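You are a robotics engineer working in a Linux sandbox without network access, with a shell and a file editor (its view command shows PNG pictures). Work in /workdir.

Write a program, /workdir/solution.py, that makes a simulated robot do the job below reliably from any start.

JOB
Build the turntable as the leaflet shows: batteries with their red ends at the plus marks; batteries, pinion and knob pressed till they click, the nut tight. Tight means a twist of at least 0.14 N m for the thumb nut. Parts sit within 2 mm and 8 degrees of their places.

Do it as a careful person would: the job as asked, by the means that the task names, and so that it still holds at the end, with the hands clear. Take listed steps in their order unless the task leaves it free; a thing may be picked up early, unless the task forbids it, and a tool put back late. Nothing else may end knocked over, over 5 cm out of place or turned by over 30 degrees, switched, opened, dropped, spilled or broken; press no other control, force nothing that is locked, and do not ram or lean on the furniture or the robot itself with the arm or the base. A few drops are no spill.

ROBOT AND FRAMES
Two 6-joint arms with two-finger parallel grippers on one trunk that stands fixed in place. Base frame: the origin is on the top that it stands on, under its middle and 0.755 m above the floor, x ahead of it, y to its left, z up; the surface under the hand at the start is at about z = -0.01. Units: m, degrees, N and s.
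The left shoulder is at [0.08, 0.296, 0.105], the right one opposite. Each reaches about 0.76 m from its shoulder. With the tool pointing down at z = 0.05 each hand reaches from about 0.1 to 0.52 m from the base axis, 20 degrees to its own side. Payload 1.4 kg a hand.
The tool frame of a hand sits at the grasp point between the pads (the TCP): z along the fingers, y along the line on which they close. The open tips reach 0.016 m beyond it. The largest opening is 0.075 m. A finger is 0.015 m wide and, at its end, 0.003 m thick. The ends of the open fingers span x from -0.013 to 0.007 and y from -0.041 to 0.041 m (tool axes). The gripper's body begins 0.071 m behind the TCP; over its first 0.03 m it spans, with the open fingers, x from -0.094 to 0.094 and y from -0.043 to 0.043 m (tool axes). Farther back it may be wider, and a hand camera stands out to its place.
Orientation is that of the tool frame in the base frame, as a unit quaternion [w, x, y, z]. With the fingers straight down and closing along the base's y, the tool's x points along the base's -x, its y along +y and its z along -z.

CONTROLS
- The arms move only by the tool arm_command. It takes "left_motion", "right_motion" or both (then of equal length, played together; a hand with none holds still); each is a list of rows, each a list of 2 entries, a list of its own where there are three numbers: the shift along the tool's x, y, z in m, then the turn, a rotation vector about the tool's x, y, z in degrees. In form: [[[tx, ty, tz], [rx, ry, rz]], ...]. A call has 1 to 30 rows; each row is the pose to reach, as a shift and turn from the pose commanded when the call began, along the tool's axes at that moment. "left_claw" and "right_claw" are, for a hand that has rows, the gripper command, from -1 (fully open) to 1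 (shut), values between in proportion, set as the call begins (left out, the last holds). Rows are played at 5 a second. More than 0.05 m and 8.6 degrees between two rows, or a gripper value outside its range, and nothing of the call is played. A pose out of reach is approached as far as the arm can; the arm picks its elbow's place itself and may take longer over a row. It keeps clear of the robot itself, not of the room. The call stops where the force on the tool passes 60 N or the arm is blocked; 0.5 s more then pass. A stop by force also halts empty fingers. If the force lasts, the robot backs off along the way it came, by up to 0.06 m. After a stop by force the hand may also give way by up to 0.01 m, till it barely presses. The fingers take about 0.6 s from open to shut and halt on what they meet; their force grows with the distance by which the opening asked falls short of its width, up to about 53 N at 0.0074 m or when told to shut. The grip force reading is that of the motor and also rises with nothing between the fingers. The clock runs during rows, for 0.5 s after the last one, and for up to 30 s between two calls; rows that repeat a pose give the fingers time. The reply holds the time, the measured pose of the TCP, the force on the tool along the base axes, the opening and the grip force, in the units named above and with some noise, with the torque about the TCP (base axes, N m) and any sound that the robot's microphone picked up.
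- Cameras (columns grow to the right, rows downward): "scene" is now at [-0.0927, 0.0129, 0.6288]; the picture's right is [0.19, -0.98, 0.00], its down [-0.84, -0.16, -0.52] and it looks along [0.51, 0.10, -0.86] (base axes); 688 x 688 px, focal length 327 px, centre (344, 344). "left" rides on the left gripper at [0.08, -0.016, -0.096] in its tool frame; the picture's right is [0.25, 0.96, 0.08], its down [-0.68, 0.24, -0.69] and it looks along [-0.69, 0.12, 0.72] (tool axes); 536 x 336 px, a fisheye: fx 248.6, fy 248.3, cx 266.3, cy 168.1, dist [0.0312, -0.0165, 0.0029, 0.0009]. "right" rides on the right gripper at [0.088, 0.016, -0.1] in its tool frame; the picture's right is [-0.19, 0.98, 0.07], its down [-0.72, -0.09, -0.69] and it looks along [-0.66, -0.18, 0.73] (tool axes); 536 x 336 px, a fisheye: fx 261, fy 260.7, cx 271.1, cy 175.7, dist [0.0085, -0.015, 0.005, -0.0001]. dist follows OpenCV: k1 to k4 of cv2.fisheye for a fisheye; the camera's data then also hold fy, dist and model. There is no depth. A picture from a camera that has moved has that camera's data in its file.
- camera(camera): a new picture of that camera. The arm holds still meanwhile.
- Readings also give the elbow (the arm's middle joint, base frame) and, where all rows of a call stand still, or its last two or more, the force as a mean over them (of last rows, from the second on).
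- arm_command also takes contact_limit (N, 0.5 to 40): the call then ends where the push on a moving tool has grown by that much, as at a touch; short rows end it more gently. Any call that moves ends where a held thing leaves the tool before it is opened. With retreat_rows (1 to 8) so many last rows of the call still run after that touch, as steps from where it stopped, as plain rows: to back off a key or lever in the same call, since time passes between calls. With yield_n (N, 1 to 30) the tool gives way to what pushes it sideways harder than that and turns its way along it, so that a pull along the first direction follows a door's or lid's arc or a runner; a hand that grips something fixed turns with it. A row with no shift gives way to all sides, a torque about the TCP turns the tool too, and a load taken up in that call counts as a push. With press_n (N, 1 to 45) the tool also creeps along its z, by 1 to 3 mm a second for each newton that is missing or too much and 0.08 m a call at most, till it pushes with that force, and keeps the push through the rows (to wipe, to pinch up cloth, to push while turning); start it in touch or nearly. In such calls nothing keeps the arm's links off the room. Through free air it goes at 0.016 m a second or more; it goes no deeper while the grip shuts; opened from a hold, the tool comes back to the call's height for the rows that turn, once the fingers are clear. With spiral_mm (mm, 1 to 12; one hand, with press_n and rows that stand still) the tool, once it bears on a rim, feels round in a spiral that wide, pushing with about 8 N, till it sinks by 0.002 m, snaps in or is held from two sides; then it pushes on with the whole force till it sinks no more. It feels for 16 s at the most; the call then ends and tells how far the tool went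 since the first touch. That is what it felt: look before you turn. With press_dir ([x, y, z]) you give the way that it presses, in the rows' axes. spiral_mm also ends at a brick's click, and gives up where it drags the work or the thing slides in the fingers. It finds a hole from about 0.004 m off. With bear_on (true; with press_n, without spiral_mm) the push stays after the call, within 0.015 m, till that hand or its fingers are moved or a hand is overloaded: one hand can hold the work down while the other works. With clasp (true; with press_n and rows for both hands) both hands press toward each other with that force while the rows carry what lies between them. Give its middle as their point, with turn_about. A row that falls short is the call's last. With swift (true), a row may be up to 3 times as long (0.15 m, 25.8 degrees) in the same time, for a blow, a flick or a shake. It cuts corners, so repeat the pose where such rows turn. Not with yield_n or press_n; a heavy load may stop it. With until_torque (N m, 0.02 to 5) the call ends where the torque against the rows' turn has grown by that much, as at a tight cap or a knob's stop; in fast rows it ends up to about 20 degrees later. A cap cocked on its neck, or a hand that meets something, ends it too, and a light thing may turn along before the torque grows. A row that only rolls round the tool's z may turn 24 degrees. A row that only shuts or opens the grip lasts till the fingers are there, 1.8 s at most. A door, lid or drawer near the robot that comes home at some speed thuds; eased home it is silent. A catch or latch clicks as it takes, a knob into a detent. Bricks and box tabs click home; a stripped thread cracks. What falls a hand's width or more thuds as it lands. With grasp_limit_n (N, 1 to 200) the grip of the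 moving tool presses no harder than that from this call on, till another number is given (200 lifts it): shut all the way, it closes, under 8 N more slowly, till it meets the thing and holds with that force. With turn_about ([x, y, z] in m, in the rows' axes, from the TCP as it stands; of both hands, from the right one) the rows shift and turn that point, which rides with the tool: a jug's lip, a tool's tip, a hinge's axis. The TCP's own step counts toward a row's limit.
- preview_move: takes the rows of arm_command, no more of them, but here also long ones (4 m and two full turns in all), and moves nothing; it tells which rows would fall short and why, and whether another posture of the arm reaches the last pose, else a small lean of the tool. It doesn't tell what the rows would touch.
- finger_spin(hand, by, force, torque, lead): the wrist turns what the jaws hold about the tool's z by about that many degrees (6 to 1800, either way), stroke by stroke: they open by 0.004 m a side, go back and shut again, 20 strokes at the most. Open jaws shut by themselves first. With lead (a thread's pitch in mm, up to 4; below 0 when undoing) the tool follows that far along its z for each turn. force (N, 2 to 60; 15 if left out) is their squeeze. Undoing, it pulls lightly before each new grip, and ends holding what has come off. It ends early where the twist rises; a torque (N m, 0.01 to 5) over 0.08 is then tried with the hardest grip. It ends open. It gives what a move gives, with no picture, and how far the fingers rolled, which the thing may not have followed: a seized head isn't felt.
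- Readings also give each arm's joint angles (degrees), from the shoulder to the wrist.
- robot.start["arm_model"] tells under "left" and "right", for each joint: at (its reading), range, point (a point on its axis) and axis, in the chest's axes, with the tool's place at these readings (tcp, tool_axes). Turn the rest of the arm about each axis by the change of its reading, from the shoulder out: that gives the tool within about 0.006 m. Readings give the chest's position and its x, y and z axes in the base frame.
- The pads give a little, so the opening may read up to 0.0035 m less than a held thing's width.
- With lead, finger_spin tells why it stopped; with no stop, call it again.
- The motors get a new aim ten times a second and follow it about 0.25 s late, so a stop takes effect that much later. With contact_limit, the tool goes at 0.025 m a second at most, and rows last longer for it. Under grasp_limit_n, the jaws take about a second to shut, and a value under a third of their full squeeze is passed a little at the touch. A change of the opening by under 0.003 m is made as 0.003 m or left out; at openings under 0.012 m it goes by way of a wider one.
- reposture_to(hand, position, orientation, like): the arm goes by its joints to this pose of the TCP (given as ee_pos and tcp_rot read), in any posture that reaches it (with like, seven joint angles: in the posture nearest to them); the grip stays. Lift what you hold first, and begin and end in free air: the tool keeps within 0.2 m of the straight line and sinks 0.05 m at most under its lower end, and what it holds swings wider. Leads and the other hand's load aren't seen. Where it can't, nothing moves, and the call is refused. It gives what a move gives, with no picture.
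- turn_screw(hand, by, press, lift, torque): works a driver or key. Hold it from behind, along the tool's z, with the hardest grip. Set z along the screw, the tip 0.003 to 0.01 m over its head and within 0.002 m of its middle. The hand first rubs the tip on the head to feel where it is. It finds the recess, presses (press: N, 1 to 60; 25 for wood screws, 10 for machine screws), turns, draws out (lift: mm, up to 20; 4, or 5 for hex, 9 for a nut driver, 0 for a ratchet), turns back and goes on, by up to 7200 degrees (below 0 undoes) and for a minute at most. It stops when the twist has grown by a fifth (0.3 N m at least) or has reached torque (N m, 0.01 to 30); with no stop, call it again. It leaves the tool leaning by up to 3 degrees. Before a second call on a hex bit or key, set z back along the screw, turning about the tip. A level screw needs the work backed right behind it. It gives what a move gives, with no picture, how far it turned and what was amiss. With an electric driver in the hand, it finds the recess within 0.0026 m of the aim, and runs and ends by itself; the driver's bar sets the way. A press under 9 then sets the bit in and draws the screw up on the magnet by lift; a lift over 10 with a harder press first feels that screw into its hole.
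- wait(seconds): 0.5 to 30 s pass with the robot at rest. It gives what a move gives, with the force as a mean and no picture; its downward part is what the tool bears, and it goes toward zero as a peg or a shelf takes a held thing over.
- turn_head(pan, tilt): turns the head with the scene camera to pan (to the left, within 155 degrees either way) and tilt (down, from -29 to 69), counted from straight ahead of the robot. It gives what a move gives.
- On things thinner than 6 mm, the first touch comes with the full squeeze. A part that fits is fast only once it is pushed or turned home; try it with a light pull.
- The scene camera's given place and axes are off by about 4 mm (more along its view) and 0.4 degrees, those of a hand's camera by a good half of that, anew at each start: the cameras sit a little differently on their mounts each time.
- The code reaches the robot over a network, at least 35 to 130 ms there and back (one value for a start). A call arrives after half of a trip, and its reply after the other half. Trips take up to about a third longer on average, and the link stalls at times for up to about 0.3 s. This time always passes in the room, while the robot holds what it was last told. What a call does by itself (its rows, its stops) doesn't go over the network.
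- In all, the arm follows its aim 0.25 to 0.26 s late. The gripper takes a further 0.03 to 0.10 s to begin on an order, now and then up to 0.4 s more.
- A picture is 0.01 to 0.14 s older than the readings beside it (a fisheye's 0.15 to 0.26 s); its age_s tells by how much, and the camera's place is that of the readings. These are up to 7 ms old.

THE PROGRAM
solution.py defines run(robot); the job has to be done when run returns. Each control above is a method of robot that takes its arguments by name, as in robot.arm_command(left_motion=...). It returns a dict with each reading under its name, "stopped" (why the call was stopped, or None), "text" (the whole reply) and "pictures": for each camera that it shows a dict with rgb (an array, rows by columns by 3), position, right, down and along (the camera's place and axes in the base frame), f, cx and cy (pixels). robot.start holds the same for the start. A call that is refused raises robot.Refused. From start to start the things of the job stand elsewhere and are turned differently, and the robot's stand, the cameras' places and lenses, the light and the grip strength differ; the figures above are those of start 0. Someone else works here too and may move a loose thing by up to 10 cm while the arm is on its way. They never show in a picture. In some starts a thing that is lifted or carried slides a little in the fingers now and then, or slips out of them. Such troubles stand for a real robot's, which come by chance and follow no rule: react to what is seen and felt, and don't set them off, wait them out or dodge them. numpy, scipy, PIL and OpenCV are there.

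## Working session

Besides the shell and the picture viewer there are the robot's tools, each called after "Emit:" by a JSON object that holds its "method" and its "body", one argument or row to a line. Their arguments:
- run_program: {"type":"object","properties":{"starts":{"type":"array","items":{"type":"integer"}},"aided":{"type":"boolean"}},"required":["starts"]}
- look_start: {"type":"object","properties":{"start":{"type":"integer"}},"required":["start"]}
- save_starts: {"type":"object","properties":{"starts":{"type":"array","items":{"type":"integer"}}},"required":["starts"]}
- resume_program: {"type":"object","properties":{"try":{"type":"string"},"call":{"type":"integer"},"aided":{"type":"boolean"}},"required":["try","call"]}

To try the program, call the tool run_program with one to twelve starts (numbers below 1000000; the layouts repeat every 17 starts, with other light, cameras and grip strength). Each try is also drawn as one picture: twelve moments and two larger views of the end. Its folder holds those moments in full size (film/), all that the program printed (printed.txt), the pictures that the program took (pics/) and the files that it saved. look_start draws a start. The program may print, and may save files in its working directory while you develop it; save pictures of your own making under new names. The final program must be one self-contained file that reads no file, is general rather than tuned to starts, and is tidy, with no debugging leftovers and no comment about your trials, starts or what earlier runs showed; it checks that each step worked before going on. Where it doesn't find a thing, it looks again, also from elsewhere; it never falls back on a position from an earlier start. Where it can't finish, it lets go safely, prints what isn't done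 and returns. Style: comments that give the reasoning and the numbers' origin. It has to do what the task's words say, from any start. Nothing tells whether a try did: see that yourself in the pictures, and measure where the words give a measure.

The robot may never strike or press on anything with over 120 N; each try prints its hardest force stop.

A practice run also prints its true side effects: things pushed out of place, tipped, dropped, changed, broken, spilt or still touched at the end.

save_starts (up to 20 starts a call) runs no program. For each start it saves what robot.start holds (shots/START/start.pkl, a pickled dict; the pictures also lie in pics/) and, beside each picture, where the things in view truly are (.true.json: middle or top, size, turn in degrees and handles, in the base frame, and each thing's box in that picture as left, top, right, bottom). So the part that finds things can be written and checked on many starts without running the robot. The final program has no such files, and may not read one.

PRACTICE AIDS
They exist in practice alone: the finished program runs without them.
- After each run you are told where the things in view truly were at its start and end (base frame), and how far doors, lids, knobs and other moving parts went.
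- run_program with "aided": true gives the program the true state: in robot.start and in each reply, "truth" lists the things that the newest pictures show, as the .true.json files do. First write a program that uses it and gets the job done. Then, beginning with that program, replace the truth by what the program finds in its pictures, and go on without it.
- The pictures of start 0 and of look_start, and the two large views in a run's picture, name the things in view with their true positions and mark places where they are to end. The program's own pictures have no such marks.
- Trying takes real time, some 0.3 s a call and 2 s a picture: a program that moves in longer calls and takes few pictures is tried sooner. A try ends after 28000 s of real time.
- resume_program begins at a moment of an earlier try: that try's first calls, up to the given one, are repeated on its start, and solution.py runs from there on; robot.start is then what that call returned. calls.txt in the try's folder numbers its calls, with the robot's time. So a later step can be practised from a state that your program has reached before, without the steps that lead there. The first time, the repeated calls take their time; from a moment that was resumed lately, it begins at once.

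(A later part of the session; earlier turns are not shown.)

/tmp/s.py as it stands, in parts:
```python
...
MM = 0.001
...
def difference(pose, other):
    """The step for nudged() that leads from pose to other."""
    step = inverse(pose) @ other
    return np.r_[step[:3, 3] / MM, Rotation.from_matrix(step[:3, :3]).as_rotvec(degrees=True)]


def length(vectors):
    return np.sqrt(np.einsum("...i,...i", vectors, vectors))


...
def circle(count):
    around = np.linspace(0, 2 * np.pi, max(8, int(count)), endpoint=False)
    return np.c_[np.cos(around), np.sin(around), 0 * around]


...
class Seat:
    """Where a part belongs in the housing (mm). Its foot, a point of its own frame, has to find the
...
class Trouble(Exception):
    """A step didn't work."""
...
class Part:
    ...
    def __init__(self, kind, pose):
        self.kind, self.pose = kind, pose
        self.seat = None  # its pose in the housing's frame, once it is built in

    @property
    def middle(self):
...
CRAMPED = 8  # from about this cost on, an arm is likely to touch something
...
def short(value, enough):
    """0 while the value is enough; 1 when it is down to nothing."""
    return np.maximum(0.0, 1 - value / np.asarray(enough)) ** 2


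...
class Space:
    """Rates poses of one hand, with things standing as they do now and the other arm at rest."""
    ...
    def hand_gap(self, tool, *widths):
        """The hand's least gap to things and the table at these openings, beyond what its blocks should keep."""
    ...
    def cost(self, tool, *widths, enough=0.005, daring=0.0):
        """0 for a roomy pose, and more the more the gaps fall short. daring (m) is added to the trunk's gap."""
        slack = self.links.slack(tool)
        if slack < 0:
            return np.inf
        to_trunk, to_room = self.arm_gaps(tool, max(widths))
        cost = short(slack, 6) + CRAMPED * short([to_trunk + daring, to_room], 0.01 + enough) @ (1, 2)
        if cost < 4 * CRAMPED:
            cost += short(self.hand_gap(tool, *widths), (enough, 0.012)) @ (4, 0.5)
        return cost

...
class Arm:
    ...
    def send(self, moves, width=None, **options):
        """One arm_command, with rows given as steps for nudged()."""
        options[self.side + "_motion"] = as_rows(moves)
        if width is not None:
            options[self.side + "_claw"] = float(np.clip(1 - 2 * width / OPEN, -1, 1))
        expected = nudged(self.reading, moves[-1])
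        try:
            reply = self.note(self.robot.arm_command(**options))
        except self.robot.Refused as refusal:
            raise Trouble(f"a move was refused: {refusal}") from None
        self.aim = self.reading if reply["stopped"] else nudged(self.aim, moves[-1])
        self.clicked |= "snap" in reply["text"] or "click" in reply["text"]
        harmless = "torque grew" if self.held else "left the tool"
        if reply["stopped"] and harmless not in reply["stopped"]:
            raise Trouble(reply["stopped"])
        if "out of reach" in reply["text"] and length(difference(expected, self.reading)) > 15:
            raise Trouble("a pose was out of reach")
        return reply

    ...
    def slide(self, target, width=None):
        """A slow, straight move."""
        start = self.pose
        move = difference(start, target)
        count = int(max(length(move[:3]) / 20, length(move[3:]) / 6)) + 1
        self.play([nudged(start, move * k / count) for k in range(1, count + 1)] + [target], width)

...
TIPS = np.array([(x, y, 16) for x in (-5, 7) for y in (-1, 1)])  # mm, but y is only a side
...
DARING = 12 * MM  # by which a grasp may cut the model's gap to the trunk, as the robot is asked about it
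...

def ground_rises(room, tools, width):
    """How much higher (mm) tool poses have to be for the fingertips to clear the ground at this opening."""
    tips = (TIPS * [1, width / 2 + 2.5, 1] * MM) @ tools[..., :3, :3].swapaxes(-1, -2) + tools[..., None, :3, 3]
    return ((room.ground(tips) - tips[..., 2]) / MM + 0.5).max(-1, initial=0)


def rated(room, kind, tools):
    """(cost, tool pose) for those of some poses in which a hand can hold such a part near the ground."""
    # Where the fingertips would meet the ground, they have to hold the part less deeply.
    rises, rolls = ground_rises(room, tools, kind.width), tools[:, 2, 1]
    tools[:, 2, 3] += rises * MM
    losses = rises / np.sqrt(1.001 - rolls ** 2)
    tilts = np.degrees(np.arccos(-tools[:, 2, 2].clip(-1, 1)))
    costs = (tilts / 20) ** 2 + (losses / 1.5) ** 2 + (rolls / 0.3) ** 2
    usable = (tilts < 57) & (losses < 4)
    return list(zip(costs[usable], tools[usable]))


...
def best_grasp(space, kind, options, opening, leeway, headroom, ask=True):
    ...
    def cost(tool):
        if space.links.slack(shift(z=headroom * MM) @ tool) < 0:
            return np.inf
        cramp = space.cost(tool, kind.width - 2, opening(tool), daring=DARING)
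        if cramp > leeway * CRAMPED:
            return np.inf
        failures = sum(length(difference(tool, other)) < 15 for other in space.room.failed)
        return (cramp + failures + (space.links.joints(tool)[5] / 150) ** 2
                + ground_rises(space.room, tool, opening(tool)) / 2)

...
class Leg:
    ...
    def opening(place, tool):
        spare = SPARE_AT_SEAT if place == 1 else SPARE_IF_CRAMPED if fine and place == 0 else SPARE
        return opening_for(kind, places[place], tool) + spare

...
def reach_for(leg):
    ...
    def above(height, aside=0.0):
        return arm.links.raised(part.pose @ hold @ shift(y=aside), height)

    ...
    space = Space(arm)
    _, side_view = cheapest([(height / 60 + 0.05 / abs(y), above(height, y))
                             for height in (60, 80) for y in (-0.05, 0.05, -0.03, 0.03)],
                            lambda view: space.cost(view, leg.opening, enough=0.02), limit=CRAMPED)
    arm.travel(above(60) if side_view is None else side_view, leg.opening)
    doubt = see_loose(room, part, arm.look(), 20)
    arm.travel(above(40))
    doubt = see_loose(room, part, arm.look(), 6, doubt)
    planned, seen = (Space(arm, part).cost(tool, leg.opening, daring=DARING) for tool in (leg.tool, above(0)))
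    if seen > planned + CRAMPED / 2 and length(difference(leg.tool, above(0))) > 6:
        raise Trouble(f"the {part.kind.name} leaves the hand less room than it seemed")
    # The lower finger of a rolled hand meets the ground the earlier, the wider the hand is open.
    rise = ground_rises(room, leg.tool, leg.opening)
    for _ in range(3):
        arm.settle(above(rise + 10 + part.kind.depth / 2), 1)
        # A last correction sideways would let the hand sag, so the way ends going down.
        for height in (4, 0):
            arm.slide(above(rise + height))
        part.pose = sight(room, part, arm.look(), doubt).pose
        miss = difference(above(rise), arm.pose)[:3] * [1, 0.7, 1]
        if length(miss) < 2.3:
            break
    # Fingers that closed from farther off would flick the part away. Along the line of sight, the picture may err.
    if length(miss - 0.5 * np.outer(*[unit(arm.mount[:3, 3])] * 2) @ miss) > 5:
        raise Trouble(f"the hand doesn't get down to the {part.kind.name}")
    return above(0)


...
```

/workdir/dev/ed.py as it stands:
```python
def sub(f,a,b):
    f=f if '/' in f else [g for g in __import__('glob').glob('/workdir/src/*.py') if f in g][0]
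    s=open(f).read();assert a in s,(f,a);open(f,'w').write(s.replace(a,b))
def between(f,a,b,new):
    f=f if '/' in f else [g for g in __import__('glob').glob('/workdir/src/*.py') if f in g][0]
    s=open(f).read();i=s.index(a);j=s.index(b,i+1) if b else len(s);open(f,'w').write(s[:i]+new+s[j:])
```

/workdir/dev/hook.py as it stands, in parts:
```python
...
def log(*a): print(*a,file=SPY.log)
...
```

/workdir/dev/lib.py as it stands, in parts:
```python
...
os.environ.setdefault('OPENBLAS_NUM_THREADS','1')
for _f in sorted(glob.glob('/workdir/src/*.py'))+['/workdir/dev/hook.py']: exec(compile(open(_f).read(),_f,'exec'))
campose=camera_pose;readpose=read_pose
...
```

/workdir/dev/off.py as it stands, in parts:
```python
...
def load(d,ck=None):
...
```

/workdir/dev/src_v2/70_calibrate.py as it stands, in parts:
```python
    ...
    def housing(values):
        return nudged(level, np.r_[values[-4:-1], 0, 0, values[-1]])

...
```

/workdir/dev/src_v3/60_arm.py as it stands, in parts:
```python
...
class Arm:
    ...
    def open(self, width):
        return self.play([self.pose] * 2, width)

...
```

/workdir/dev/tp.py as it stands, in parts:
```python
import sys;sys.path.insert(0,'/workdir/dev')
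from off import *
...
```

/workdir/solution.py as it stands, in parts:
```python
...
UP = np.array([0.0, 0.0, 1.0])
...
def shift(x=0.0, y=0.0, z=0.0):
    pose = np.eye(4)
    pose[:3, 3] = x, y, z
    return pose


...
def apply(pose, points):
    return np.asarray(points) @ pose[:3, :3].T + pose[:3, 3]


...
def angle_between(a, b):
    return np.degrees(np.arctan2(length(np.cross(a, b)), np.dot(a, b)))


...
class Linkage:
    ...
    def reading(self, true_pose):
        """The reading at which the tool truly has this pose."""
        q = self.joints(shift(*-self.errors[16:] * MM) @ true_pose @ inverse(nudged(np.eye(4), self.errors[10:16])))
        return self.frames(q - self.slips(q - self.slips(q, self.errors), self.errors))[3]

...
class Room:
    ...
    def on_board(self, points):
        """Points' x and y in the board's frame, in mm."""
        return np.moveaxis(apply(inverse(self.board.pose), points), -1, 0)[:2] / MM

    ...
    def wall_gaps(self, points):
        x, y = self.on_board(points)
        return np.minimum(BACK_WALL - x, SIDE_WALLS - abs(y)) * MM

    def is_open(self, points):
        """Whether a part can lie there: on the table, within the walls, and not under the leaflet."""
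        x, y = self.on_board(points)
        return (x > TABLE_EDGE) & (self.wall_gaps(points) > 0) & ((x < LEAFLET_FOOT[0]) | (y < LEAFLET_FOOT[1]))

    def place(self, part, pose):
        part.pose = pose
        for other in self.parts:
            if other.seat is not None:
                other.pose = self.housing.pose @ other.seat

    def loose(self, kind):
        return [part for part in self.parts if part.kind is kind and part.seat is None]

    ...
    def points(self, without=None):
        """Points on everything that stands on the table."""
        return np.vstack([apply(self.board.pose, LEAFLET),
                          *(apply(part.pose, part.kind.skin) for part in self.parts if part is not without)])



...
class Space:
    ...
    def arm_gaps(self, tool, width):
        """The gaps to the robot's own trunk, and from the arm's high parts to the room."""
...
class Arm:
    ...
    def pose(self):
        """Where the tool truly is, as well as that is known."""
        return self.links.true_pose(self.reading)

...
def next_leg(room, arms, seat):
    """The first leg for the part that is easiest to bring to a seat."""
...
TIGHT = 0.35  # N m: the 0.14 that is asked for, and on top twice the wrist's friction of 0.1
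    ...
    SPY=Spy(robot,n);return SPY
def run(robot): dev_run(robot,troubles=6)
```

View /tmp/a.png

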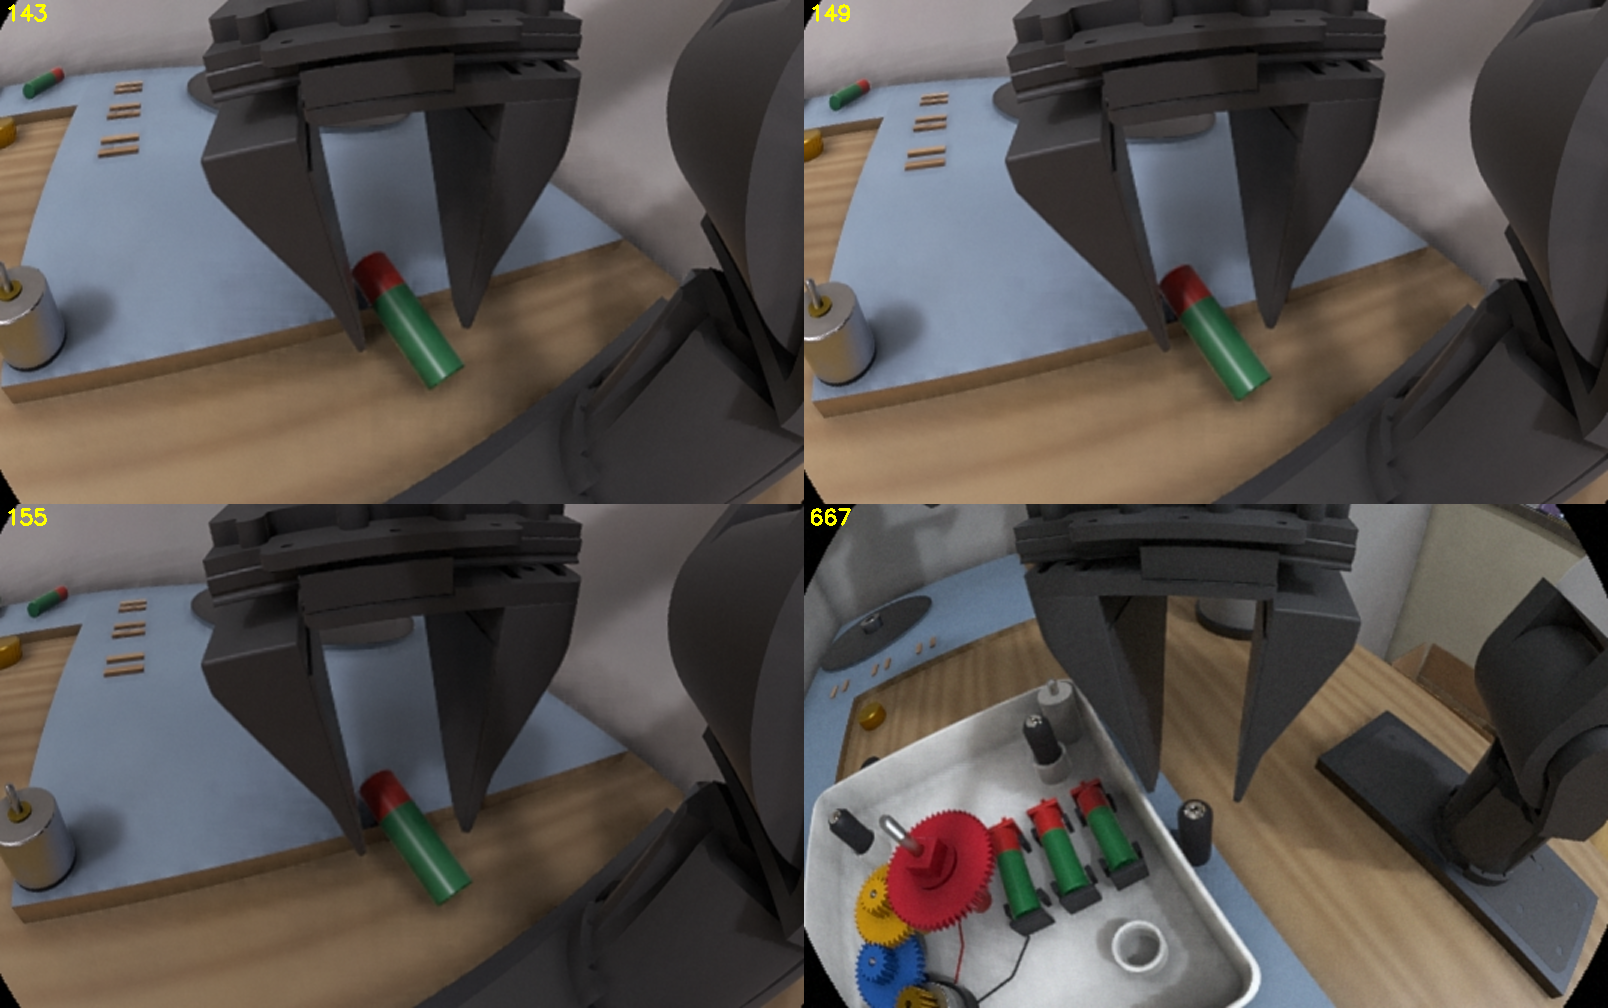

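```bash
cd /workdir && cat > /tmp/e4.py <<'P'
import sys;sys.path.insert(0,'/workdir/dev')
from ed import *
sub('60_arm','''        self.clicked |= "snap" in reply["text"] or "click" in reply["text"]
''','''        # A pop tells that a part has come off again.
        for sound in re.findall(r"\\b(snap|click|pop)", reply["text"]):
            self.clicked = sound != "pop"
''')
between('80_plan','def ground_rises(','def rated(','''def ground_rises(room, tools, width, margin=0):
    """How much higher (mm) tool poses have to be for the fingertips to clear the ground at this
    opening, even if they come down by the margin (mm) to one side."""
    tips = (TIPS * [1, width / 2 + 2.5, 1] * MM) @ tools[..., :3, :3].swapaxes(-1, -2) + tools[..., None, :3, 3]
    ground = room.ground(tips[..., None, :] + margin * MM * circle(4)).max(-1)
    return ((ground - tips[..., 2]) / MM + 0.5).max(-1, initial=0)


''')
sub('80_plan','ground_rises(space.room, tool, opening(tool)) / 2)','ground_rises(space.room, tool, opening(tool), margin=6) / 2)')
sub('55_space','''            cost += short(self.hand_gap(tool, *widths), (enough, 0.012)) @ (4, 0.5)
''','''            gap = self.hand_gap(tool, *widths)
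            cost += short(gap, (enough, 0.012)) @ (4, 0.5) + 2 * max(0, -gap / MM)
''')
between('85_handle','    planned, seen = ','    # The lower finger','''    planned, seen = (Space(arm, part).cost(tool, leg.opening, daring=DARING) for tool in (leg.tool, above(0)))
    log('cramp', round(planned, 1), round(seen, 1), round(length(difference(leg.tool, above(0))), 1))
    # With each visit, it takes more to make a new plan worth while.
    part.visits += 1
    if seen > max(planned, CRAMPED / 2) + part.visits ** 2:
        raise Trouble(f"the {part.kind.name} leaves the hand less room than it seemed")
''')
sub('85_handle','''            arm.slide(above(rise + height))
''','''            arm.slide(above(rise + height))
            if arm.force[2] > 6 and length(difference(above(rise + height), arm.pose)) > 9:
                raise Trouble("the hand has met something")
''')
sub('50_room','''once it is built in
''','''once it is built in
        self.visits = 0  # how often a hand has come for it
''')
open('/workdir/dev/hook.py','a').write('Part.visits=0;Seat.filled=False\n')
P
python /tmp/e4.py; python dev/build.py /tmp/s.py
python - <<'P'
import glob,re,numpy as np
for f in sorted(glob.glob('/workdir/runs/05[01]*/log.txt')+glob.glob('/workdir/runs/047*/log.txt')):
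    st=0
    for l in open(f):
        if l.startswith('CHECKPOINT'):
            if st==2: print(f[14:-8],name,n,old,new,round(np.linalg.norm((old-new)[:2])));st=0
            n=l.split(' t ')[0].split()[-1];best=1e9
        if l.startswith('plan') and 'inf' not in l and not st: old=np.array(l.split('[')[1].split(']')[0].split(),float).round()
        if l.startswith('TROUBLE') and ("isn't where" in l or 'left the' in l): st=1;name=l[8:30].strip()
        if l.startswith('FIND') and st and '[' in l: new=np.array(l.split('[')[1].split(']')[0].split(),float).round();st=2
P
for r in 25 27 79 199 166 19; do python dev/tp.py 051_start$r; done
```

```text
undefined set() unused set()
unused in outline {'eye'}
2324 lines
047_start46 the thumb nut isn't wh 3599 [ 114. -359.    3.] [ 109. -344.   14.] 16
047_start49 the battery isn't wher 414 [459.  73.  12.] [498. 156.  12.] 92
047_start49 the battery isn't wher 534 [498. 156.  12.] [503. 158.  10.] 5
047_start49 the battery isn't wher 826 [503. 158.  10.] [509. 161.  10.] 7
047_start52 the pinion isn't where 1776 [350. -31.  -2.] [259. -15.  -1.] 92
047_start55 the speed knob isn't w 1300 [380. -10.  -2.] [367.  51.  -0.] 62
047_start56 the motor isn't where 955 [141.  53.   9.] [61. 82.  9.] 85
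047_start57 the pinion isn't where 1550 [ 160. -131.   -0.] [ 144. -221.   -3.] 91
047_start58 stopped in row 8 (left 309 [500. -18.   9.] [ 205. -270.    5.] 388
047_start58 the battery isn't wher 1327 [ 207. -271.    2.] [  22. -278.   -5.] 185
050_start62 the battery isn't wher 135 [353. -21.   0.] [273. -67.   0.] 92
050_start63 the ball post isn't wh 677 [139. -69.  14.] [123. -74.   0.] 17
050_start63 the ball post isn't wh 768 [135. -11.  14.] [115.  -9.   2.] 20
050_start66 the thumb nut isn't wh 760 [201.  -9.   2.] [295.  10.   4.] 96
050_start74 stopped in row 5 (left 843 [140.  50.  -2.] [136.  47.  -1.] 5
050_start75 stopped in row 5 (righ 429 [493. -18.   6.] [500.   9.   7.] 28
050_start80 the red gear isn't whe 437 [247. 450.  11.] [249. 352.   8.] 98
050_start81 the motor isn't where 298 [343. -35.  10.] [253.  -3.   9.] 96
051_start166 the speed knob isn't w 758 [ 154. -316.    5.] [ 152. -321.   14.] 5
051_start19 the pinion isn't where 338 [204.   0.   3.] [117.  24.   4.] 90
051_start79 the battery isn't wher 167 [423. -42.  10.] [445.  45.   9.] 90
051_start25 8 69 [46] BATT r68(c7 t32 r-30 w24 g1)[40s] l90; BATT r118(c1 t28 r-11 w33 g2)[8s] l90; BATT l52(c0 t38 r-0 w24 g0) l90; MOTO l0(c3 t0 r-0 w38 g0); BALL l12(c6 t12 r0 w30 g0); PLAT r0 l0
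051_start27 10 12 [14] BATT l90(c0 t24 r24 w28 g3); BATT r75(c0 t15 r-0 w28 g0) l90; PINI r0 l0; RED  l12(c0 t12 r0 w28 g0); PLAT r0 l0; SPEE r0 l0; THUM r12(c2 t12 r-0 w42 g0) l0
051_start79 11 13 [16] BATT l60(c0 t32 r12 w24 g1)[4s] l90; MOTO l0(c5 t0 r0 w38 g0); PLAT r12(c0 t12 r0 w46 g0) l0; SPEE r0(c3 t0 r-0 w34 g0) l0; THUM r0 l0
051_start199 12 47 [23] BATT l90(c0 t6 r6 w28 g1); BATT r68(c0 t25 r-12 w24 g1)[5s] l90; BALL l56(c17 t35 r18 w49 g5)[17s] l0; PLAT r0 l0; SPEE r0 l0; THUM r31(c9 t31 r10 w41 g0)[8s] l0
051_start166 13 59 [11] BATT l90(c0 t18 r18 w28 g1); BATT l90(c0 t23 r-6 w28 g0); BATT r101(c0 t18 r-18 w47 g5)[6s] l90; BALL l56(c0 t37 r-14 w49 g4)[10s] l0; PLAT r0 l0; SPEE r120(c3 t26 r25 w30 g9)[13s] l50(c2 t40 r11 w37 g2)[18s]; THUM r36(c0 t36 r-0 w42 g0) l0
051_start19 2 27 [27] BATT l120(c0 t31 r6 w24 g1)[8s] l90; BATT r69(c1 t23 r-0 w33 g0)[6s] l90; RED  l12(c0 t12 r0 w28 g0); PLAT r0 l0; THUM r31(c9 t12 r12 w45 g0)[5s] l0
```

```bash
cd /workdir && cat > dev/mc.py <<'P'
# feasibility of parts moved by 90 mm
import sys;sys.path.insert(0,'/workdir/dev')
from off import *
L={}
for d in sorted(glob.glob('/workdir/runs/04[7]_*')+glob.glob('/workdir/runs/05[01]_*')+glob.glob('/workdir/runs/042_*')):
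    f=sorted(glob.glob(d+'/ck*.pkl'),key=lambda f:int(f.split('ck')[-1][:-4]))
    if f: L[int(d.split('start')[1])%17]=f[0]
def case(seed):
    rng=np.random.default_rng(seed);lay=rng.choice(sorted(L));job=pickle.load(open(L[lay],'rb'));room,arms=job.room,job.arms
    for a in arms:
        a.reading=a.links.reading(a.rest)
        a.spare=lambda t,w,a=a,sp=Space(a): min(16,sp.arm_gaps(t,w)[0]*1e3+4)
    k=rng.integers(15)
    for seat in job.seats[:k]:
        room.loose(seat.kind)[0].seat=seat.pose
    room.place(room.housing,room.housing.pose);seat=job.seats[k];part=room.loose(seat.kind)[0]
    tree=KDTree(room.points(without=part)[:,:2])
    for _ in range(60):
        a=rng.uniform(0,7);pose=shift(.09*np.cos(a),.09*np.sin(a))@part.pose;sk=apply(pose,part.kind.skin)
        if room.is_open(sk).all() and tree.query(sk[:,:2])[0].min()>.012 and (room.ground(sk)==room.ground(part.middle)).all() and room.wall_gaps(sk).min()>.01 and (abs(room.on_board(sk)[1])<579).all(): break
    else: return None
    part.pose=pose;room.loose=lambda kind:[part]
    return lay,job,seat,part
def attempt(seed):
    c=case(seed)
    if not c: return
    lay,job,seat,part=c;room,arms=job.room,job.arms;s=f'{seed} L{lay} {part.kind.name} {(part.middle*1e3).round()} {part.pose[:3,2].round(1)}';t0=time.time()
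    for i in range(4):
        try: g=next_leg(room,arms,seat)
        except Trouble: s+=' FAIL';break
        t=g.tool;w=g.opening;c=Space(g.arm,part).cost(t,w,daring=.012);r=ground_rises(room,t,w)
        s+=f' {g.arm.side[0]}'+(f'(c{c:.0f} t{angle_between(t[:3,2],-UP):.0f} r{np.degrees(np.arcsin(t[2,1])):.0f} w{w:.0f} g{r:.0f})' if c>2 or t[2,2]>-.99 or r>.5 else '')+(' TIGHT' if c>8 else '')
        break
    print(s,round(time.time()-t0),flush=True)
if __name__=='__main__':
    for seed in eval(sys.argv[1]): attempt(seed)
P
nohup nice -n 19 python dev/mc.py "range(400)" > /tmp/mc.txt 2>&1 &
cat >> dev/hook.py <<'P'
def no_press():
    p=Arm.press
    Arm.press=lambda s,point,least,most: None if s.held and most>10 else p(s,point,least,most)
P
dev/fat "troubles=6"; sed -i 's/^def run(robot): dev_run/def run(robot): no_press();dev_run/' solution.py; tail -1 solution.py
```

```text
def run(robot): no_press();dev_run(robot,troubles=6)
```

Emit:
{"method": "run_program", "body": {
  "starts": [50,67,84,35,36,37]
}}

```text
start 50: the program ran to its end; ended at 1568 s after 1070 calls; force stops 0; side effects: none; picture: runs/052_start50/film.png
truly, at the start (base frame, m): motor middle [0.122, -0.14, 0.011], turned -82.0 degrees; blue gear middle [0.124, 0.512, 0.002], turned 112.0 degrees; yellow gear middle [0.291, 0.332, 0.011], turned 89.0 degrees; red gear middle [0.291, 0.421, 0.013], turned -47.0 degrees; ball post middle [0.228, 0.37, 0.027], turned -102.0 degrees; ball post middle [0.248, 0.401, 0.027], turned 25.0 degrees; ball post middle [0.232, 0.443, 0.027], turned 29.0 degrees; ball post middle [0.315, 0.598, 0.027], turned 172.0 degrees; platter middle [0.392, -0.334, 0.015], turned -38.0 degrees; pinion middle [0.219, 0.015,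 0.001], turned 175.0 degrees; battery middle [0.411, -0.169, 0.011], turned -72.0 degrees; battery middle [0.453, -0.029, 0.011], turned 65.0 degrees; battery middle [0.461, -0.151, 0.011], turned -167.0 degrees; thumb nut middle [0.211, -0.286, 0.012], turned -65.0 degrees; speed knob middle [0.197, -0.325, 0.012], turned -69.0 degrees; turntable housing middle [0.302, 0.17, 0.047], turned -93.0 degrees
truly, at the end (base frame, m): ball post middle [0.364, 0.105, 0.033], turned -32.0 degrees; ball post middle [0.238, 0.236, 0.033], turned -140.0 degrees; platter middle [0.301, 0.17, 0.067], turned 150.0 degrees; battery middle [0.224, 0.174, 0.021], turned -93.0 degrees; thumb nut middle [0.302, 0.17, 0.087], turned -159.0 degrees; speed knob middle [0.213, 0.086, 0.054], turned 96.0 degrees; turntable leaflet middle [0.439, 0.484, 0.137], turned -93.0 degrees; turntable housing middle [0.302, 0.17, 0.047], turned -93.0 degrees; blue backdrop board middle [0.35, 0.125, 0.005], turned -93.0 degrees
Trying again, as there is no free way for the hand.
Trying again, as the housing isn't where it was.
built

start 67: the program ran to its end; ended at 606 s after 372 calls; force stops 0; side effects: none; picture: runs/052_start67/film.png
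truly, at the start (base frame, m): motor middle [0.122, -0.14, 0.011], turned -82.0 degrees; blue gear middle [0.124, 0.512, 0.002], turned 112.0 degrees; yellow gear middle [0.291, 0.332, 0.011], turned 89.0 degrees; red gear middle [0.291, 0.421, 0.013], turned -47.0 degrees; ball post middle [0.228, 0.37, 0.027], turned -102.0 degrees; ball post middle [0.248, 0.401, 0.027], turned 25.0 degrees; ball post middle [0.232, 0.443, 0.027], turned 29.0 degrees; ball post middle [0.315, 0.598, 0.027], turned 172.0 degrees; platter middle [0.392, -0.334, 0.015], turned -38.0 degrees; pinion middle [0.219, 0.015, 0.001], turned 175.0 degrees; battery middle [0.411, -0.169, 0.011], turned -72.0 degrees; battery middle [0.453, -0.029, 0.011], turned 65.0 degrees; battery middle [0.461, -0.151, 0.011], turned -167.0 degrees; thumb nut middle [0.211, -0.286, 0.012], turned -65.0 degrees; speed knob middle [0.197, -0.325, 0.012], turned -69.0 degrees; turntable housing middle [0.302, 0.17, 0.047], turned -93.0 degrees
truly, at the end (base frame, m): motor middle [0.122, -0.14, 0.011], turned -82.0 degrees; blue gear middle [0.124, 0.512, 0.002], turned 112.0 degrees; yellow gear middle [0.291, 0.332, 0.011], turned 89.0 degrees; red gear middle [0.291, 0.421, 0.013], turned -47.0 degrees; ball post middle [0.228, 0.37, 0.027], turned -102.0 degrees; ball post middle [0.248, 0.401, 0.027], turned 25.0 degrees; ball post middle [0.232, 0.443, 0.027], turned 29.0 degrees; ball post middle [0.315, 0.598, 0.027], turned 172.0 degrees; platter middle [0.392, -0.334, 0.015], turned -38.0 degrees; pinion middle [0.219, 0.015, 0.001], turned 175.0 degrees; battery middle [0.25, 0.173, 0.021], turned -93.0 degrees; battery middle [0.276, 0.172, 0.021], turned -92.0 degrees; battery middle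 [0.224, 0.174, 0.021], turned -93.0 degrees; thumb nut middle [0.211, -0.286, 0.012], turned -65.0 degrees; speed knob middle [0.197, -0.325, 0.012], turned -69.0 degrees; turntable housing middle [0.302, 0.17, 0.047], turned -93.0 degrees
Trying again, as there is no free way for the hand.
Trying again, as there is no free way for the hand.
Trying again, as there is no free way for the hand.
Trying again, as there is no free way for the hand.
Trying again, as there is no free way for the hand.
Trying again, as there is no free way for the hand.
Trying again, as there is no free way for the hand.
ended Halt('troubles')

start 84: the program ran to its end; ended at 597 s after 359 calls; force stops 1, the hardest at 96 N; side effects: none; picture: runs/052_start84/film.png
truly, at the start (base frame, m): motor middle [0.122, -0.14, 0.011], turned -82.0 degrees; blue gear middle [0.124, 0.512, 0.002], turned 112.0 degrees; yellow gear middle [0.291, 0.332, 0.011], turned 89.0 degrees; red gear middle [0.291, 0.421, 0.013], turned -47.0 degrees; ball post middle [0.228, 0.37, 0.027], turned -102.0 degrees; ball post middle [0.248, 0.401, 0.027], turned 25.0 degrees; ball post middle [0.232, 0.443, 0.027], turned 29.0 degrees; ball post middle [0.315, 0.598, 0.027], turned 172.0 degrees; platter middle [0.392, -0.334, 0.015], turned -38.0 degrees; pinion middle [0.219, 0.015, 0.001], turned 175.0 degrees; battery middle [0.411, -0.169, 0.011], turned -72.0 degrees; battery middle [0.453, -0.029, 0.011], turned 65.0 degrees; battery middle [0.461, -0.151, 0.011], turned -167.0 degrees; thumb nut middle [0.211, -0.286, 0.012], turned -65.0 degrees; speed knob middle [0.197, -0.325, 0.012], turned -69.0 degrees; turntable housing middle [0.302, 0.17, 0.047], turned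 -93.0 degrees
truly, at the end (base frame, m): motor middle [0.122, -0.14, 0.011], turned -82.0 degrees; blue gear middle [0.124, 0.512, 0.002], turned 112.0 degrees; yellow gear middle [0.291, 0.332, 0.011], turned 89.0 degrees; red gear middle [0.291, 0.421, 0.013], turned -47.0 degrees; ball post middle [0.228, 0.37, 0.027], turned -102.0 degrees; ball post middle [0.248, 0.401, 0.027], turned 25.0 degrees; ball post middle [0.232, 0.443, 0.027], turned 29.0 degrees; ball post middle [0.315, 0.598, 0.027], turned 172.0 degrees; platter middle [0.392, -0.334, 0.015], turned -38.0 degrees; pinion middle [0.219, 0.015, 0.001], turned 175.0 degrees; battery middle [0.25, 0.173, 0.021], turned -93.0 degrees; battery middle [0.276, 0.172, 0.022], turned -92.0 degrees; thumb nut middle [0.211, -0.286, 0.012], turned -65.0 degrees; speed knob middle [0.197, -0.325, 0.012], turned -69.0 degrees; turntable housing middle [0.302, 0.171, 0.047], turned -93.0 degrees; blue backdrop board middle [0.35, 0.125, 0.005], turned -93.0 degrees
Trying again, as stopped in row 4 (left hand): the force on the tool passed its limit at 96 N (the readings are from after the stop); the commanded pose is now the measured one.
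Trying again, as there is no free way for the hand.
Trying again, as there is no free way for the hand.
Trying again, as there is no free way for the hand.
Trying again, as there is no free way for the hand.
Trying again, as there is no free way for the hand.
Trying again, as there is no free way for the hand.
ended Halt('troubles')

start 35: the program ran to its end; ended at 1438 s after 1013 calls; force stops 0; side effects: none; picture: runs/052_start35/film.png
truly, at the start (base frame, m): motor middle [0.222, -0.169, 0.017], turned -23.0 degrees; blue gear middle [0.302, 0.289, 0.008], turned 42.0 degrees; yellow gear middle [0.295, 0.52, 0.008], turned 59.0 degrees; red gear middle [0.312, 0.416, 0.01], turned 83.0 degrees; ball post middle [0.241, 0.299, 0.024], turned -21.0 degrees; ball post middle [0.234, 0.343, 0.024], turned 42.0 degrees; ball post middle [0.211, 0.423, 0.024], turned -79.0 degrees; ball post middle [0.16, 0.507, 0.015], turned 77.0 degrees; platter middle [0.431, -0.347, 0.012], turned 42.0 degrees; pinion middle [0.35, -0.031, -0.002], turned 134.0 degrees; battery middle [0.303, -0.424, 0.008], turned 150.0 degrees; battery middle [0.207, -0.356, 0.008], turned -78.0 degrees; battery middle [0.377, -0.17, 0.008], turned -55.0 degrees; thumb nut middle [0.284, -0.314, 0.009], turned 37.0 degrees; speed knob middle [0.247, -0.445, 0.009], turned -131.0 degrees; turntable housing middle [0.33, 0.136, 0.044], turned -90.0 degrees
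truly, at the end (base frame, m): ball post middle [0.397, 0.198, 0.03], turned -64.0 degrees; ball post middle [0.396, 0.074, 0.03], turned 3.0 degrees; ball post middle [0.264, 0.075, 0.03], turned -155.0 degrees; ball post middle [0.264, 0.199, 0.03], turned -15.0 degrees; platter middle [0.331, 0.136, 0.064], turned -115.0 degrees; battery middle [0.252, 0.137, 0.018], turned -90.0 degrees; thumb nut middle [0.33, 0.137, 0.084], turned -105.0 degrees; speed knob middle [0.246, 0.048, 0.051], turned 46.0 degrees; turntable leaflet middle [0.455, 0.455, 0.134], turned -90.0 degrees; turntable housing middle [0.33, 0.137, 0.044], turned -90.0 degrees; blue backdrop board middle [0.38, 0.093, 0.002], turned -90.0 degrees; carton leaflet middle [0.27, -0.355, -0.21], turned 180.0 degrees
built

start 36: the program ran to its end; ended at 1449 s after 1022 calls; force stops 0; side effects: none; picture: runs/052_start36/film.png
truly, at the start (base frame, m): motor middle [0.292, 0.034, 0.012], turned 138.0 degrees; blue gear middle [0.018, 0.524, 0.003], turned -24.0 degrees; yellow gear middle [0.238, 0.374, 0.012], turned 179.0 degrees; red gear middle [0.237, 0.462, 0.013], turned 143.0 degrees; ball post middle [0.173, 0.408, 0.028], turned 10.0 degrees; ball post middle [0.146, 0.425, 0.028], turned 131.0 degrees; ball post middle [0.138, 0.506, 0.028], turned 140.0 degrees; ball post middle [0.223, 0.602, 0.028], turned -10.0 degrees; platter middle [0.374, -0.292, 0.016], turned 16.0 degrees; pinion middle [0.206, 0.001, 0.002], turned -163.0 degrees; battery middle [0.467, -0.15, 0.012], turned 152.0 degrees; battery middle [0.161, 0.015, 0.003], turned 70.0 degrees; battery middle [0.476, -0.03, 0.012], turned 36.0 degrees; thumb nut middle [0.185, -0.273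, 0.01], turned 134.0 degrees; speed knob middle [0.313, -0.132, 0.013], turned -165.0 degrees; turntable leaflet middle [0.372, 0.552, 0.137], turned -85.0 degrees
truly, at the end (base frame, m): ball post middle [0.346, 0.167, 0.034], turned 25.0 degrees; ball post middle [0.205, 0.279, 0.034], turned -134.0 degrees; platter middle [0.276, 0.222, 0.068], turned 75.0 degrees; thumb nut middle [0.276, 0.223, 0.087], turned -6.0 degrees; speed knob middle [0.199, 0.127, 0.055], turned 115.0 degrees; turntable leaflet middle [0.372, 0.552, 0.137], turned -85.0 degrees; turntable housing middle [0.276, 0.223, 0.048], turned -85.0 degrees; blue backdrop board middle [0.329, 0.184, 0.005], turned -85.0 degrees; carton leaflet middle [0.259, -0.272, -0.207], turned -175.0 degrees
Trying again, as there is no free way for the hand.
Trying again, as there is no free way for the hand.
built

start 37: the simulator could not run this start; take another
```

```bash
cd /workdir && W=170 dev/tr 052_start84 1 16 5; echo; W=200 dev/tr 052_start67 1 8 0; echo; grep -B8 "^TROUBLE the housing" runs/052_start50/log.txt | cut -c1-150; grep -h "push_home" runs/052*/log.txt | sort | uniq -c;  W=200 dev/tr 052_start36 1 6 0; wc -l /tmp/mc.txt
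```

```text
PRESS False
 #168 t341.0 l 3 [0. 0. 0.] {'claw': 0.49} -> [275.5 170.7 35.3] F [0.7, -0.7, 0.4] w 18.5 0.0 
 #169 t342.4 l 4 [-1.5 -13.2 -43.2] -> [274. 171.3 75.7] F [0.6, 1.4, -1.4] w 18.5 0.0 
 #170 t344.0 l 4 [0. 0. 0.] {'claw': 0.89} -> [274.3 171.5 76.2] F [0.8, 0.1, -1.4] w 4.9 0.0 
 #171 t344.9 l 2 [-0.6 4.8 14.9] -> [275.4 171.8 64.7] F [0.4, 0.2, 0.1] w 4.9 0.0 
 #172 t345.9 l 2 [-0.6 2.5 3.6] -> [273.6 172.6 60.2] F [-0.5, -0.6, 0.9] w 4.9 0.1 
 #173 t346.9 l 2 [0.3 2.3 9.4] -> [274.3 172.4 51.3] F [-0.3, -1.1, 1.0] w 4.9 0.1 
 #174 t347.9 l 2 [0.1 0.7 2.4] -> [274.9 172.2 48.1] F [0.4, -0.6, 0.2] w 4.9 0.0 
 #175 t348.9 l 2 [0.1 0.7 2.4] -> [275.1 172.4 47.4] F [-1.2, 0.6, 2.4] w 4.9 0.4 
 #176 t349.9 l 2 [0.1 0.7 2.4] -> [275.2 172.3 47.1] F [-1.6, 1.8, 5.5] w 4.9 0.0 
 #177 t350.9 l 2 [-0.1 -1.2 -3.9] -> [275.1 172.5 47.3] F [-1.3, -0.1, 1.9] w 4.9 0.1 
 #178 t352.3 l 4 [-7.7 18.2 7.8] -> [272.5 173.1 45.5] F [-2.0, 0.7, 5.7] w 4.9 0.1 
 #179 t353.6 l 4 [-7.4 18. 7.8] -> [271. 173.2 44.7] F [0.5, 0.0, 9.5] w 4.9 0.0 
 #180 t355.1 l 4 [-7.2 17.9 7.7] -> [268.8 173.9 41.8] F [1.2, -0.5, 13.1] w 5.3 1.8 
 #181 t356.4 l 4 [-7. 17.7 7.6] -> [268.5 175.3 40.1] F [2.1, -1.9, 15.4] w 5.3 3.0 
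 #182 t357.8 l 4 [-6.7 17.5 7.5] -> [251.2 180.6 28.9] F [-2.7, 2.8, 6.0] w 4.9 0.1 stopped in row 4 (left hand): the force on the tool passed its limit at 96 N (the read
TROUBLE stopped in row 4 (left hand): the force on the tool passed its limit at 96 N (the readings are from after the stop); the commanded pose is now the measured one
 #183 t359.2 l 4 [-2.7 -7.7 -39.3] -> [249.6 182.2 63.7] F [0.7, -0.6, -1.7] w 4.9 0.1 stops so far: 1, the hardest at 96 N
CHECKPOINT battery 183 t 359.2 cpu 95 09:59:01
plan battery [411.62 -170.2 11.09] 1 12.9 [[404.0, -147.0, 11.0], (1, -90.0, 25.0), [296.0, -90.0, 3.0], (0, -90.0, 25.0), [251.0, 197.0, 23.0]]
first grasp 4.8 z [0.2 0.06 -0.98] y [0.93 0.31 0.21] 28
plan battery [463.34 -151.37 11.09] 1 inf []

 #361 t569.9 l 20 [248.2 -36.7 -54.3] {'claw': -0.01} -> [212.7 423.2 146.5] F [1.1, 1.1, 0.5] w 38.5 0.1 
plan motor [124.32 -139.78 12.05] 1 2.3 [[124.0, -140.0, -4.0], (0, 0.0, 18.0), [337.0, 218.0, 12.0]]
first grasp 0.1 z [0. -0. -1.] y [0.85 0.52 0. ] 38
 #363 t577.8 l 30 [370.9 -382.3 49.6] {'claw': -0.01} -> [172.3 -105.5 105.4] F [-3.4, 8.2, -3.0] w 38.5 0.2 
 #364 t578.6 l 1 [-0.9 -4. 0.7] {'claw': -0.01} -> [171.6 -109.3 103.5] F [-0.7, 2.9, -0.6] w 38.5 0.1 
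loose motor [-2.24 -4.23 1.04] [-0.01 0.01 -0.11] 0.9 72 mark 0.76
way 0.5 0
way 0.2 0
TROUBLE there is no free way for the hand

release 0.2 [-25.22  10.32 103.33  66.77  -0.17  19.82]
way 1 11
  #778 t1103.6 l 11 [187.6 106.1 -70.6]  -> [300.3 172.6 135. ] F [2.5, -1.9, -0.3] w 31.1 59.9  
  #779 camera left
load platter [-1.72  0.04 23.67] [ 0.01 -0.   -1.  ] [-0.04  0.03  0.13  0.11 -0.02  0.  ] 0.81 292
hole 3.2295339107513428 0.3127332 65.76280506694863
housing [ 0.21  0.19 -0.64 -0.1  -0.18  0.04] 0.51 86
housing [-4.71  0.67 -1.22 -0.18  0.16  0.34] 0.41 68
TROUBLE the housing isn't where it was
     20 NOTE push_home True
 #226 t423.8 l 5 [0.7 -0.5 -50. ] -> [137.2 -109.6 59.7] F [0.1, 0.5, -0.9] w 13.2 51.2 
slid? 0.76 102 [-2. -0.22 -0.67 -0.26 2.73 -0. ]
load battery [24.78 -0. 9.1 ] [-1. -0. 0.01] [-0.28 -0. -0.12 0.1 0.4 0. ] 0.71 103
release 3.1 [-40.59 -13.97 139.05 50.65 3.97 -44.8 ]
way 0.5 0
way 0.2 0
TROUBLE there is no free way for the hand
361 /tmp/mc.txt
```

```bash
cd /workdir && dev/lg 052_start67 335 366 170 | grep -v "^housing\|^load" | head -36; grep -c . /tmp/mc.txt; grep "FAIL\|TIGHT" /tmp/mc.txt
```

```text
 #335 t539.9 l 10 [-1. 1.2 7.1] -> [227.7 179.1 42.2] F [0.0, -0.1, 1.7] w 12.9 60.2 
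 #336 t540.8 l 2 [-0.1 0.3 2.5] -> [227.6 179.4 39.9] F [-0.5, 0.2, 0.2] w 12.9 60.0 
 #337 t541.8 l 2 [-0.1 0.3 2.5] -> [227.4 178.7 37.8] F [0.3, -0.2, 1.7] w 12.9 59.3 
PECK [0. 0.] [0.24 -0.57 -6.43] 0.0 [0.3 -0.2 1.7]
 #339 t543.0 l 2 [0.1 0.2 2.5] -> [227.4 178.9 37.2] F [0.1, -1.0, 2.5] w 12.9 59.4 
 #340 t544.0 l 2 [0.4 0.2 2.5] -> [227.7 178.5 36.1] F [0.2, -0.5, 4.6] w 12.9 60.0 
LOWER [0.33 -0.4 4.19] 3.4 [0.2 -0.5 4.6]
 #342 t545.2 l 2 [0.1 -0.4 -3.4] -> [227.4 179. 36.3] F [-0.6, -1.3, 2.6] w 12.9 60.2 
PRESS False
 #343 t546.4 l 3 [0. 0. 0.] {'claw': 0.49} -> [227.4 179.7 35.8] F [0.1, 0.3, 0.3] w 19.2 0.1 
 #344 t547.8 l 4 [1.8 -5.7 -44.8] -> [226.1 180.9 77.1] F [-0.6, 0.2, 0.3] w 19.2 0.2 
 #345 t549.3 l 4 [0. 0. 0.] {'claw': 0.89} -> [226.3 181. 77.5] F [0.8, 0.0, -0.8] w 4.4 0.0 
 #346 t550.3 l 2 [-4.3 4.2 12.4] -> [231. 175.8 68.9] F [0.1, 0.5, 0.5] w 4.4 0.1 
 #347 t551.2 l 2 [1. -2. 4.7] -> [227.9 178.2 63.4] F [1.2, 0.3, 0.7] w 4.4 0.1 
 #348 t552.2 l 2 [-1. 0.6 -1.2] -> [227.5 177.8 63.2] F [0.0, 0.5, 0.3] w 4.4 0.1 
 #349 t553.2 l 2 [-1.1 2.3 8.4] -> [229.1 175.8 54.8] F [0.1, -0.8, 1.1] w 4.4 0.0 
 #350 t554.1 l 2 [1.2 -0.5 0.4] -> [228.2 177.1 54. ] F [0.5, -1.0, 0.8] w 4.4 0.1 
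 #351 t555.1 l 2 [-0.1 0.3 2.5] -> [228. 177.1 52.2] F [1.5, -0.3, 0.3] w 4.4 0.1 
 #352 t556.1 l 2 [-0.1 0.3 2.5] -> [228.3 176.6 50.5] F [-0.2, -0.2, 1.2] w 4.4 0.2 
 #353 t557.0 l 2 [-0.1 0.3 2.5] -> [228.7 176.6 50.2] F [0.1, -0.1, 2.4] w 4.4 0.2 
 #354 t558.0 l 2 [0.2 -0.5 -3.7] -> [228.2 176.8 50.5] F [0.6, -0.3, 0.8] w 4.4 0.3 
 #355 t558.9 l 2 [-3.8 1.9 5.9] -> [229.1 175.6 49.6] F [0.2, 1.7, 3.2] w 4.4 0.3 
 #356 t559.9 l 2 [-3.6 1.8 5.9] -> [229.6 175.9 45.4] F [-1.2, 0.9, 5.0] w 4.4 0.4 heard: snap
 #357 t560.8 l 2 [-3.4 1.8 5.9] -> [229.8 175.8 44.9] F [-0.1, 0.2, 11.0] w 4.4 0.5 
 #358 t562.2 l 4 [10.2 -5.4 -16. ] -> [228.5 177.1 46.3] F [0.2, 0.2, -0.1] w 4.4 0.1 
NOTE push_home True
 #359 t563.4 l 3 [1.5 -4.2 -29.8] -> [226.6 179.5 76.6] F [0.6, -0.3, -1.7] w 4.4 0.0 
 #360 t564.5 l 2 [0. 0. 0.] {'claw': 0.25} -> [227.3 179. 76.9] F [0.0, -0.1, -0.2] w 28.1 0.0 
CHECKPOINT motor 360 t 564.5 cpu 112 10:03:38
 #361 t569.9 l 20 [248.2 -36.7 -54.3] {'claw': -0.01} -> [212.7 423.2 146.5] F [1.1, 1.1, 0.5] w 38.5 0.1 
 #362 preview every row is in reach
plan motor [124.32 -139.78 12.05] 1 2.3 [[124.0, -140.0, -4.0], (0, 0.0, 18.0), [337.0, 218.0, 12.0]]
first grasp 0.1 z [0. -0. -1.] y [0.85 0.52 0. ] 38
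 #363 t577.8 l 30 [370.9 -382.3 49.6] {'claw': -0.01} -> [172.3 -105.5 105.4] F [-3.4, 8.2, -3.0] w 38.5 0.2 
 #364 t578.6 l 1 [-0.9 -4. 0.7] {'claw': -0.01} -> [171.6 -109.3 103.5] F [-0.7, 2.9, -0.6] w 38.5 0.1 
loose motor [-2.24 -4.23 1.04] [-0.01 0.01 -0.11] 0.9 72 mark 0.76
361
182 L12 battery [464. -97.   6.] [0.1 1.  0. ] r(c14 t33 r-17 w33 g3) TIGHT 23
191 L2 thumb nut [ 136. -351.    9.] [-0.6 -0.   0.8] FAIL 24
```

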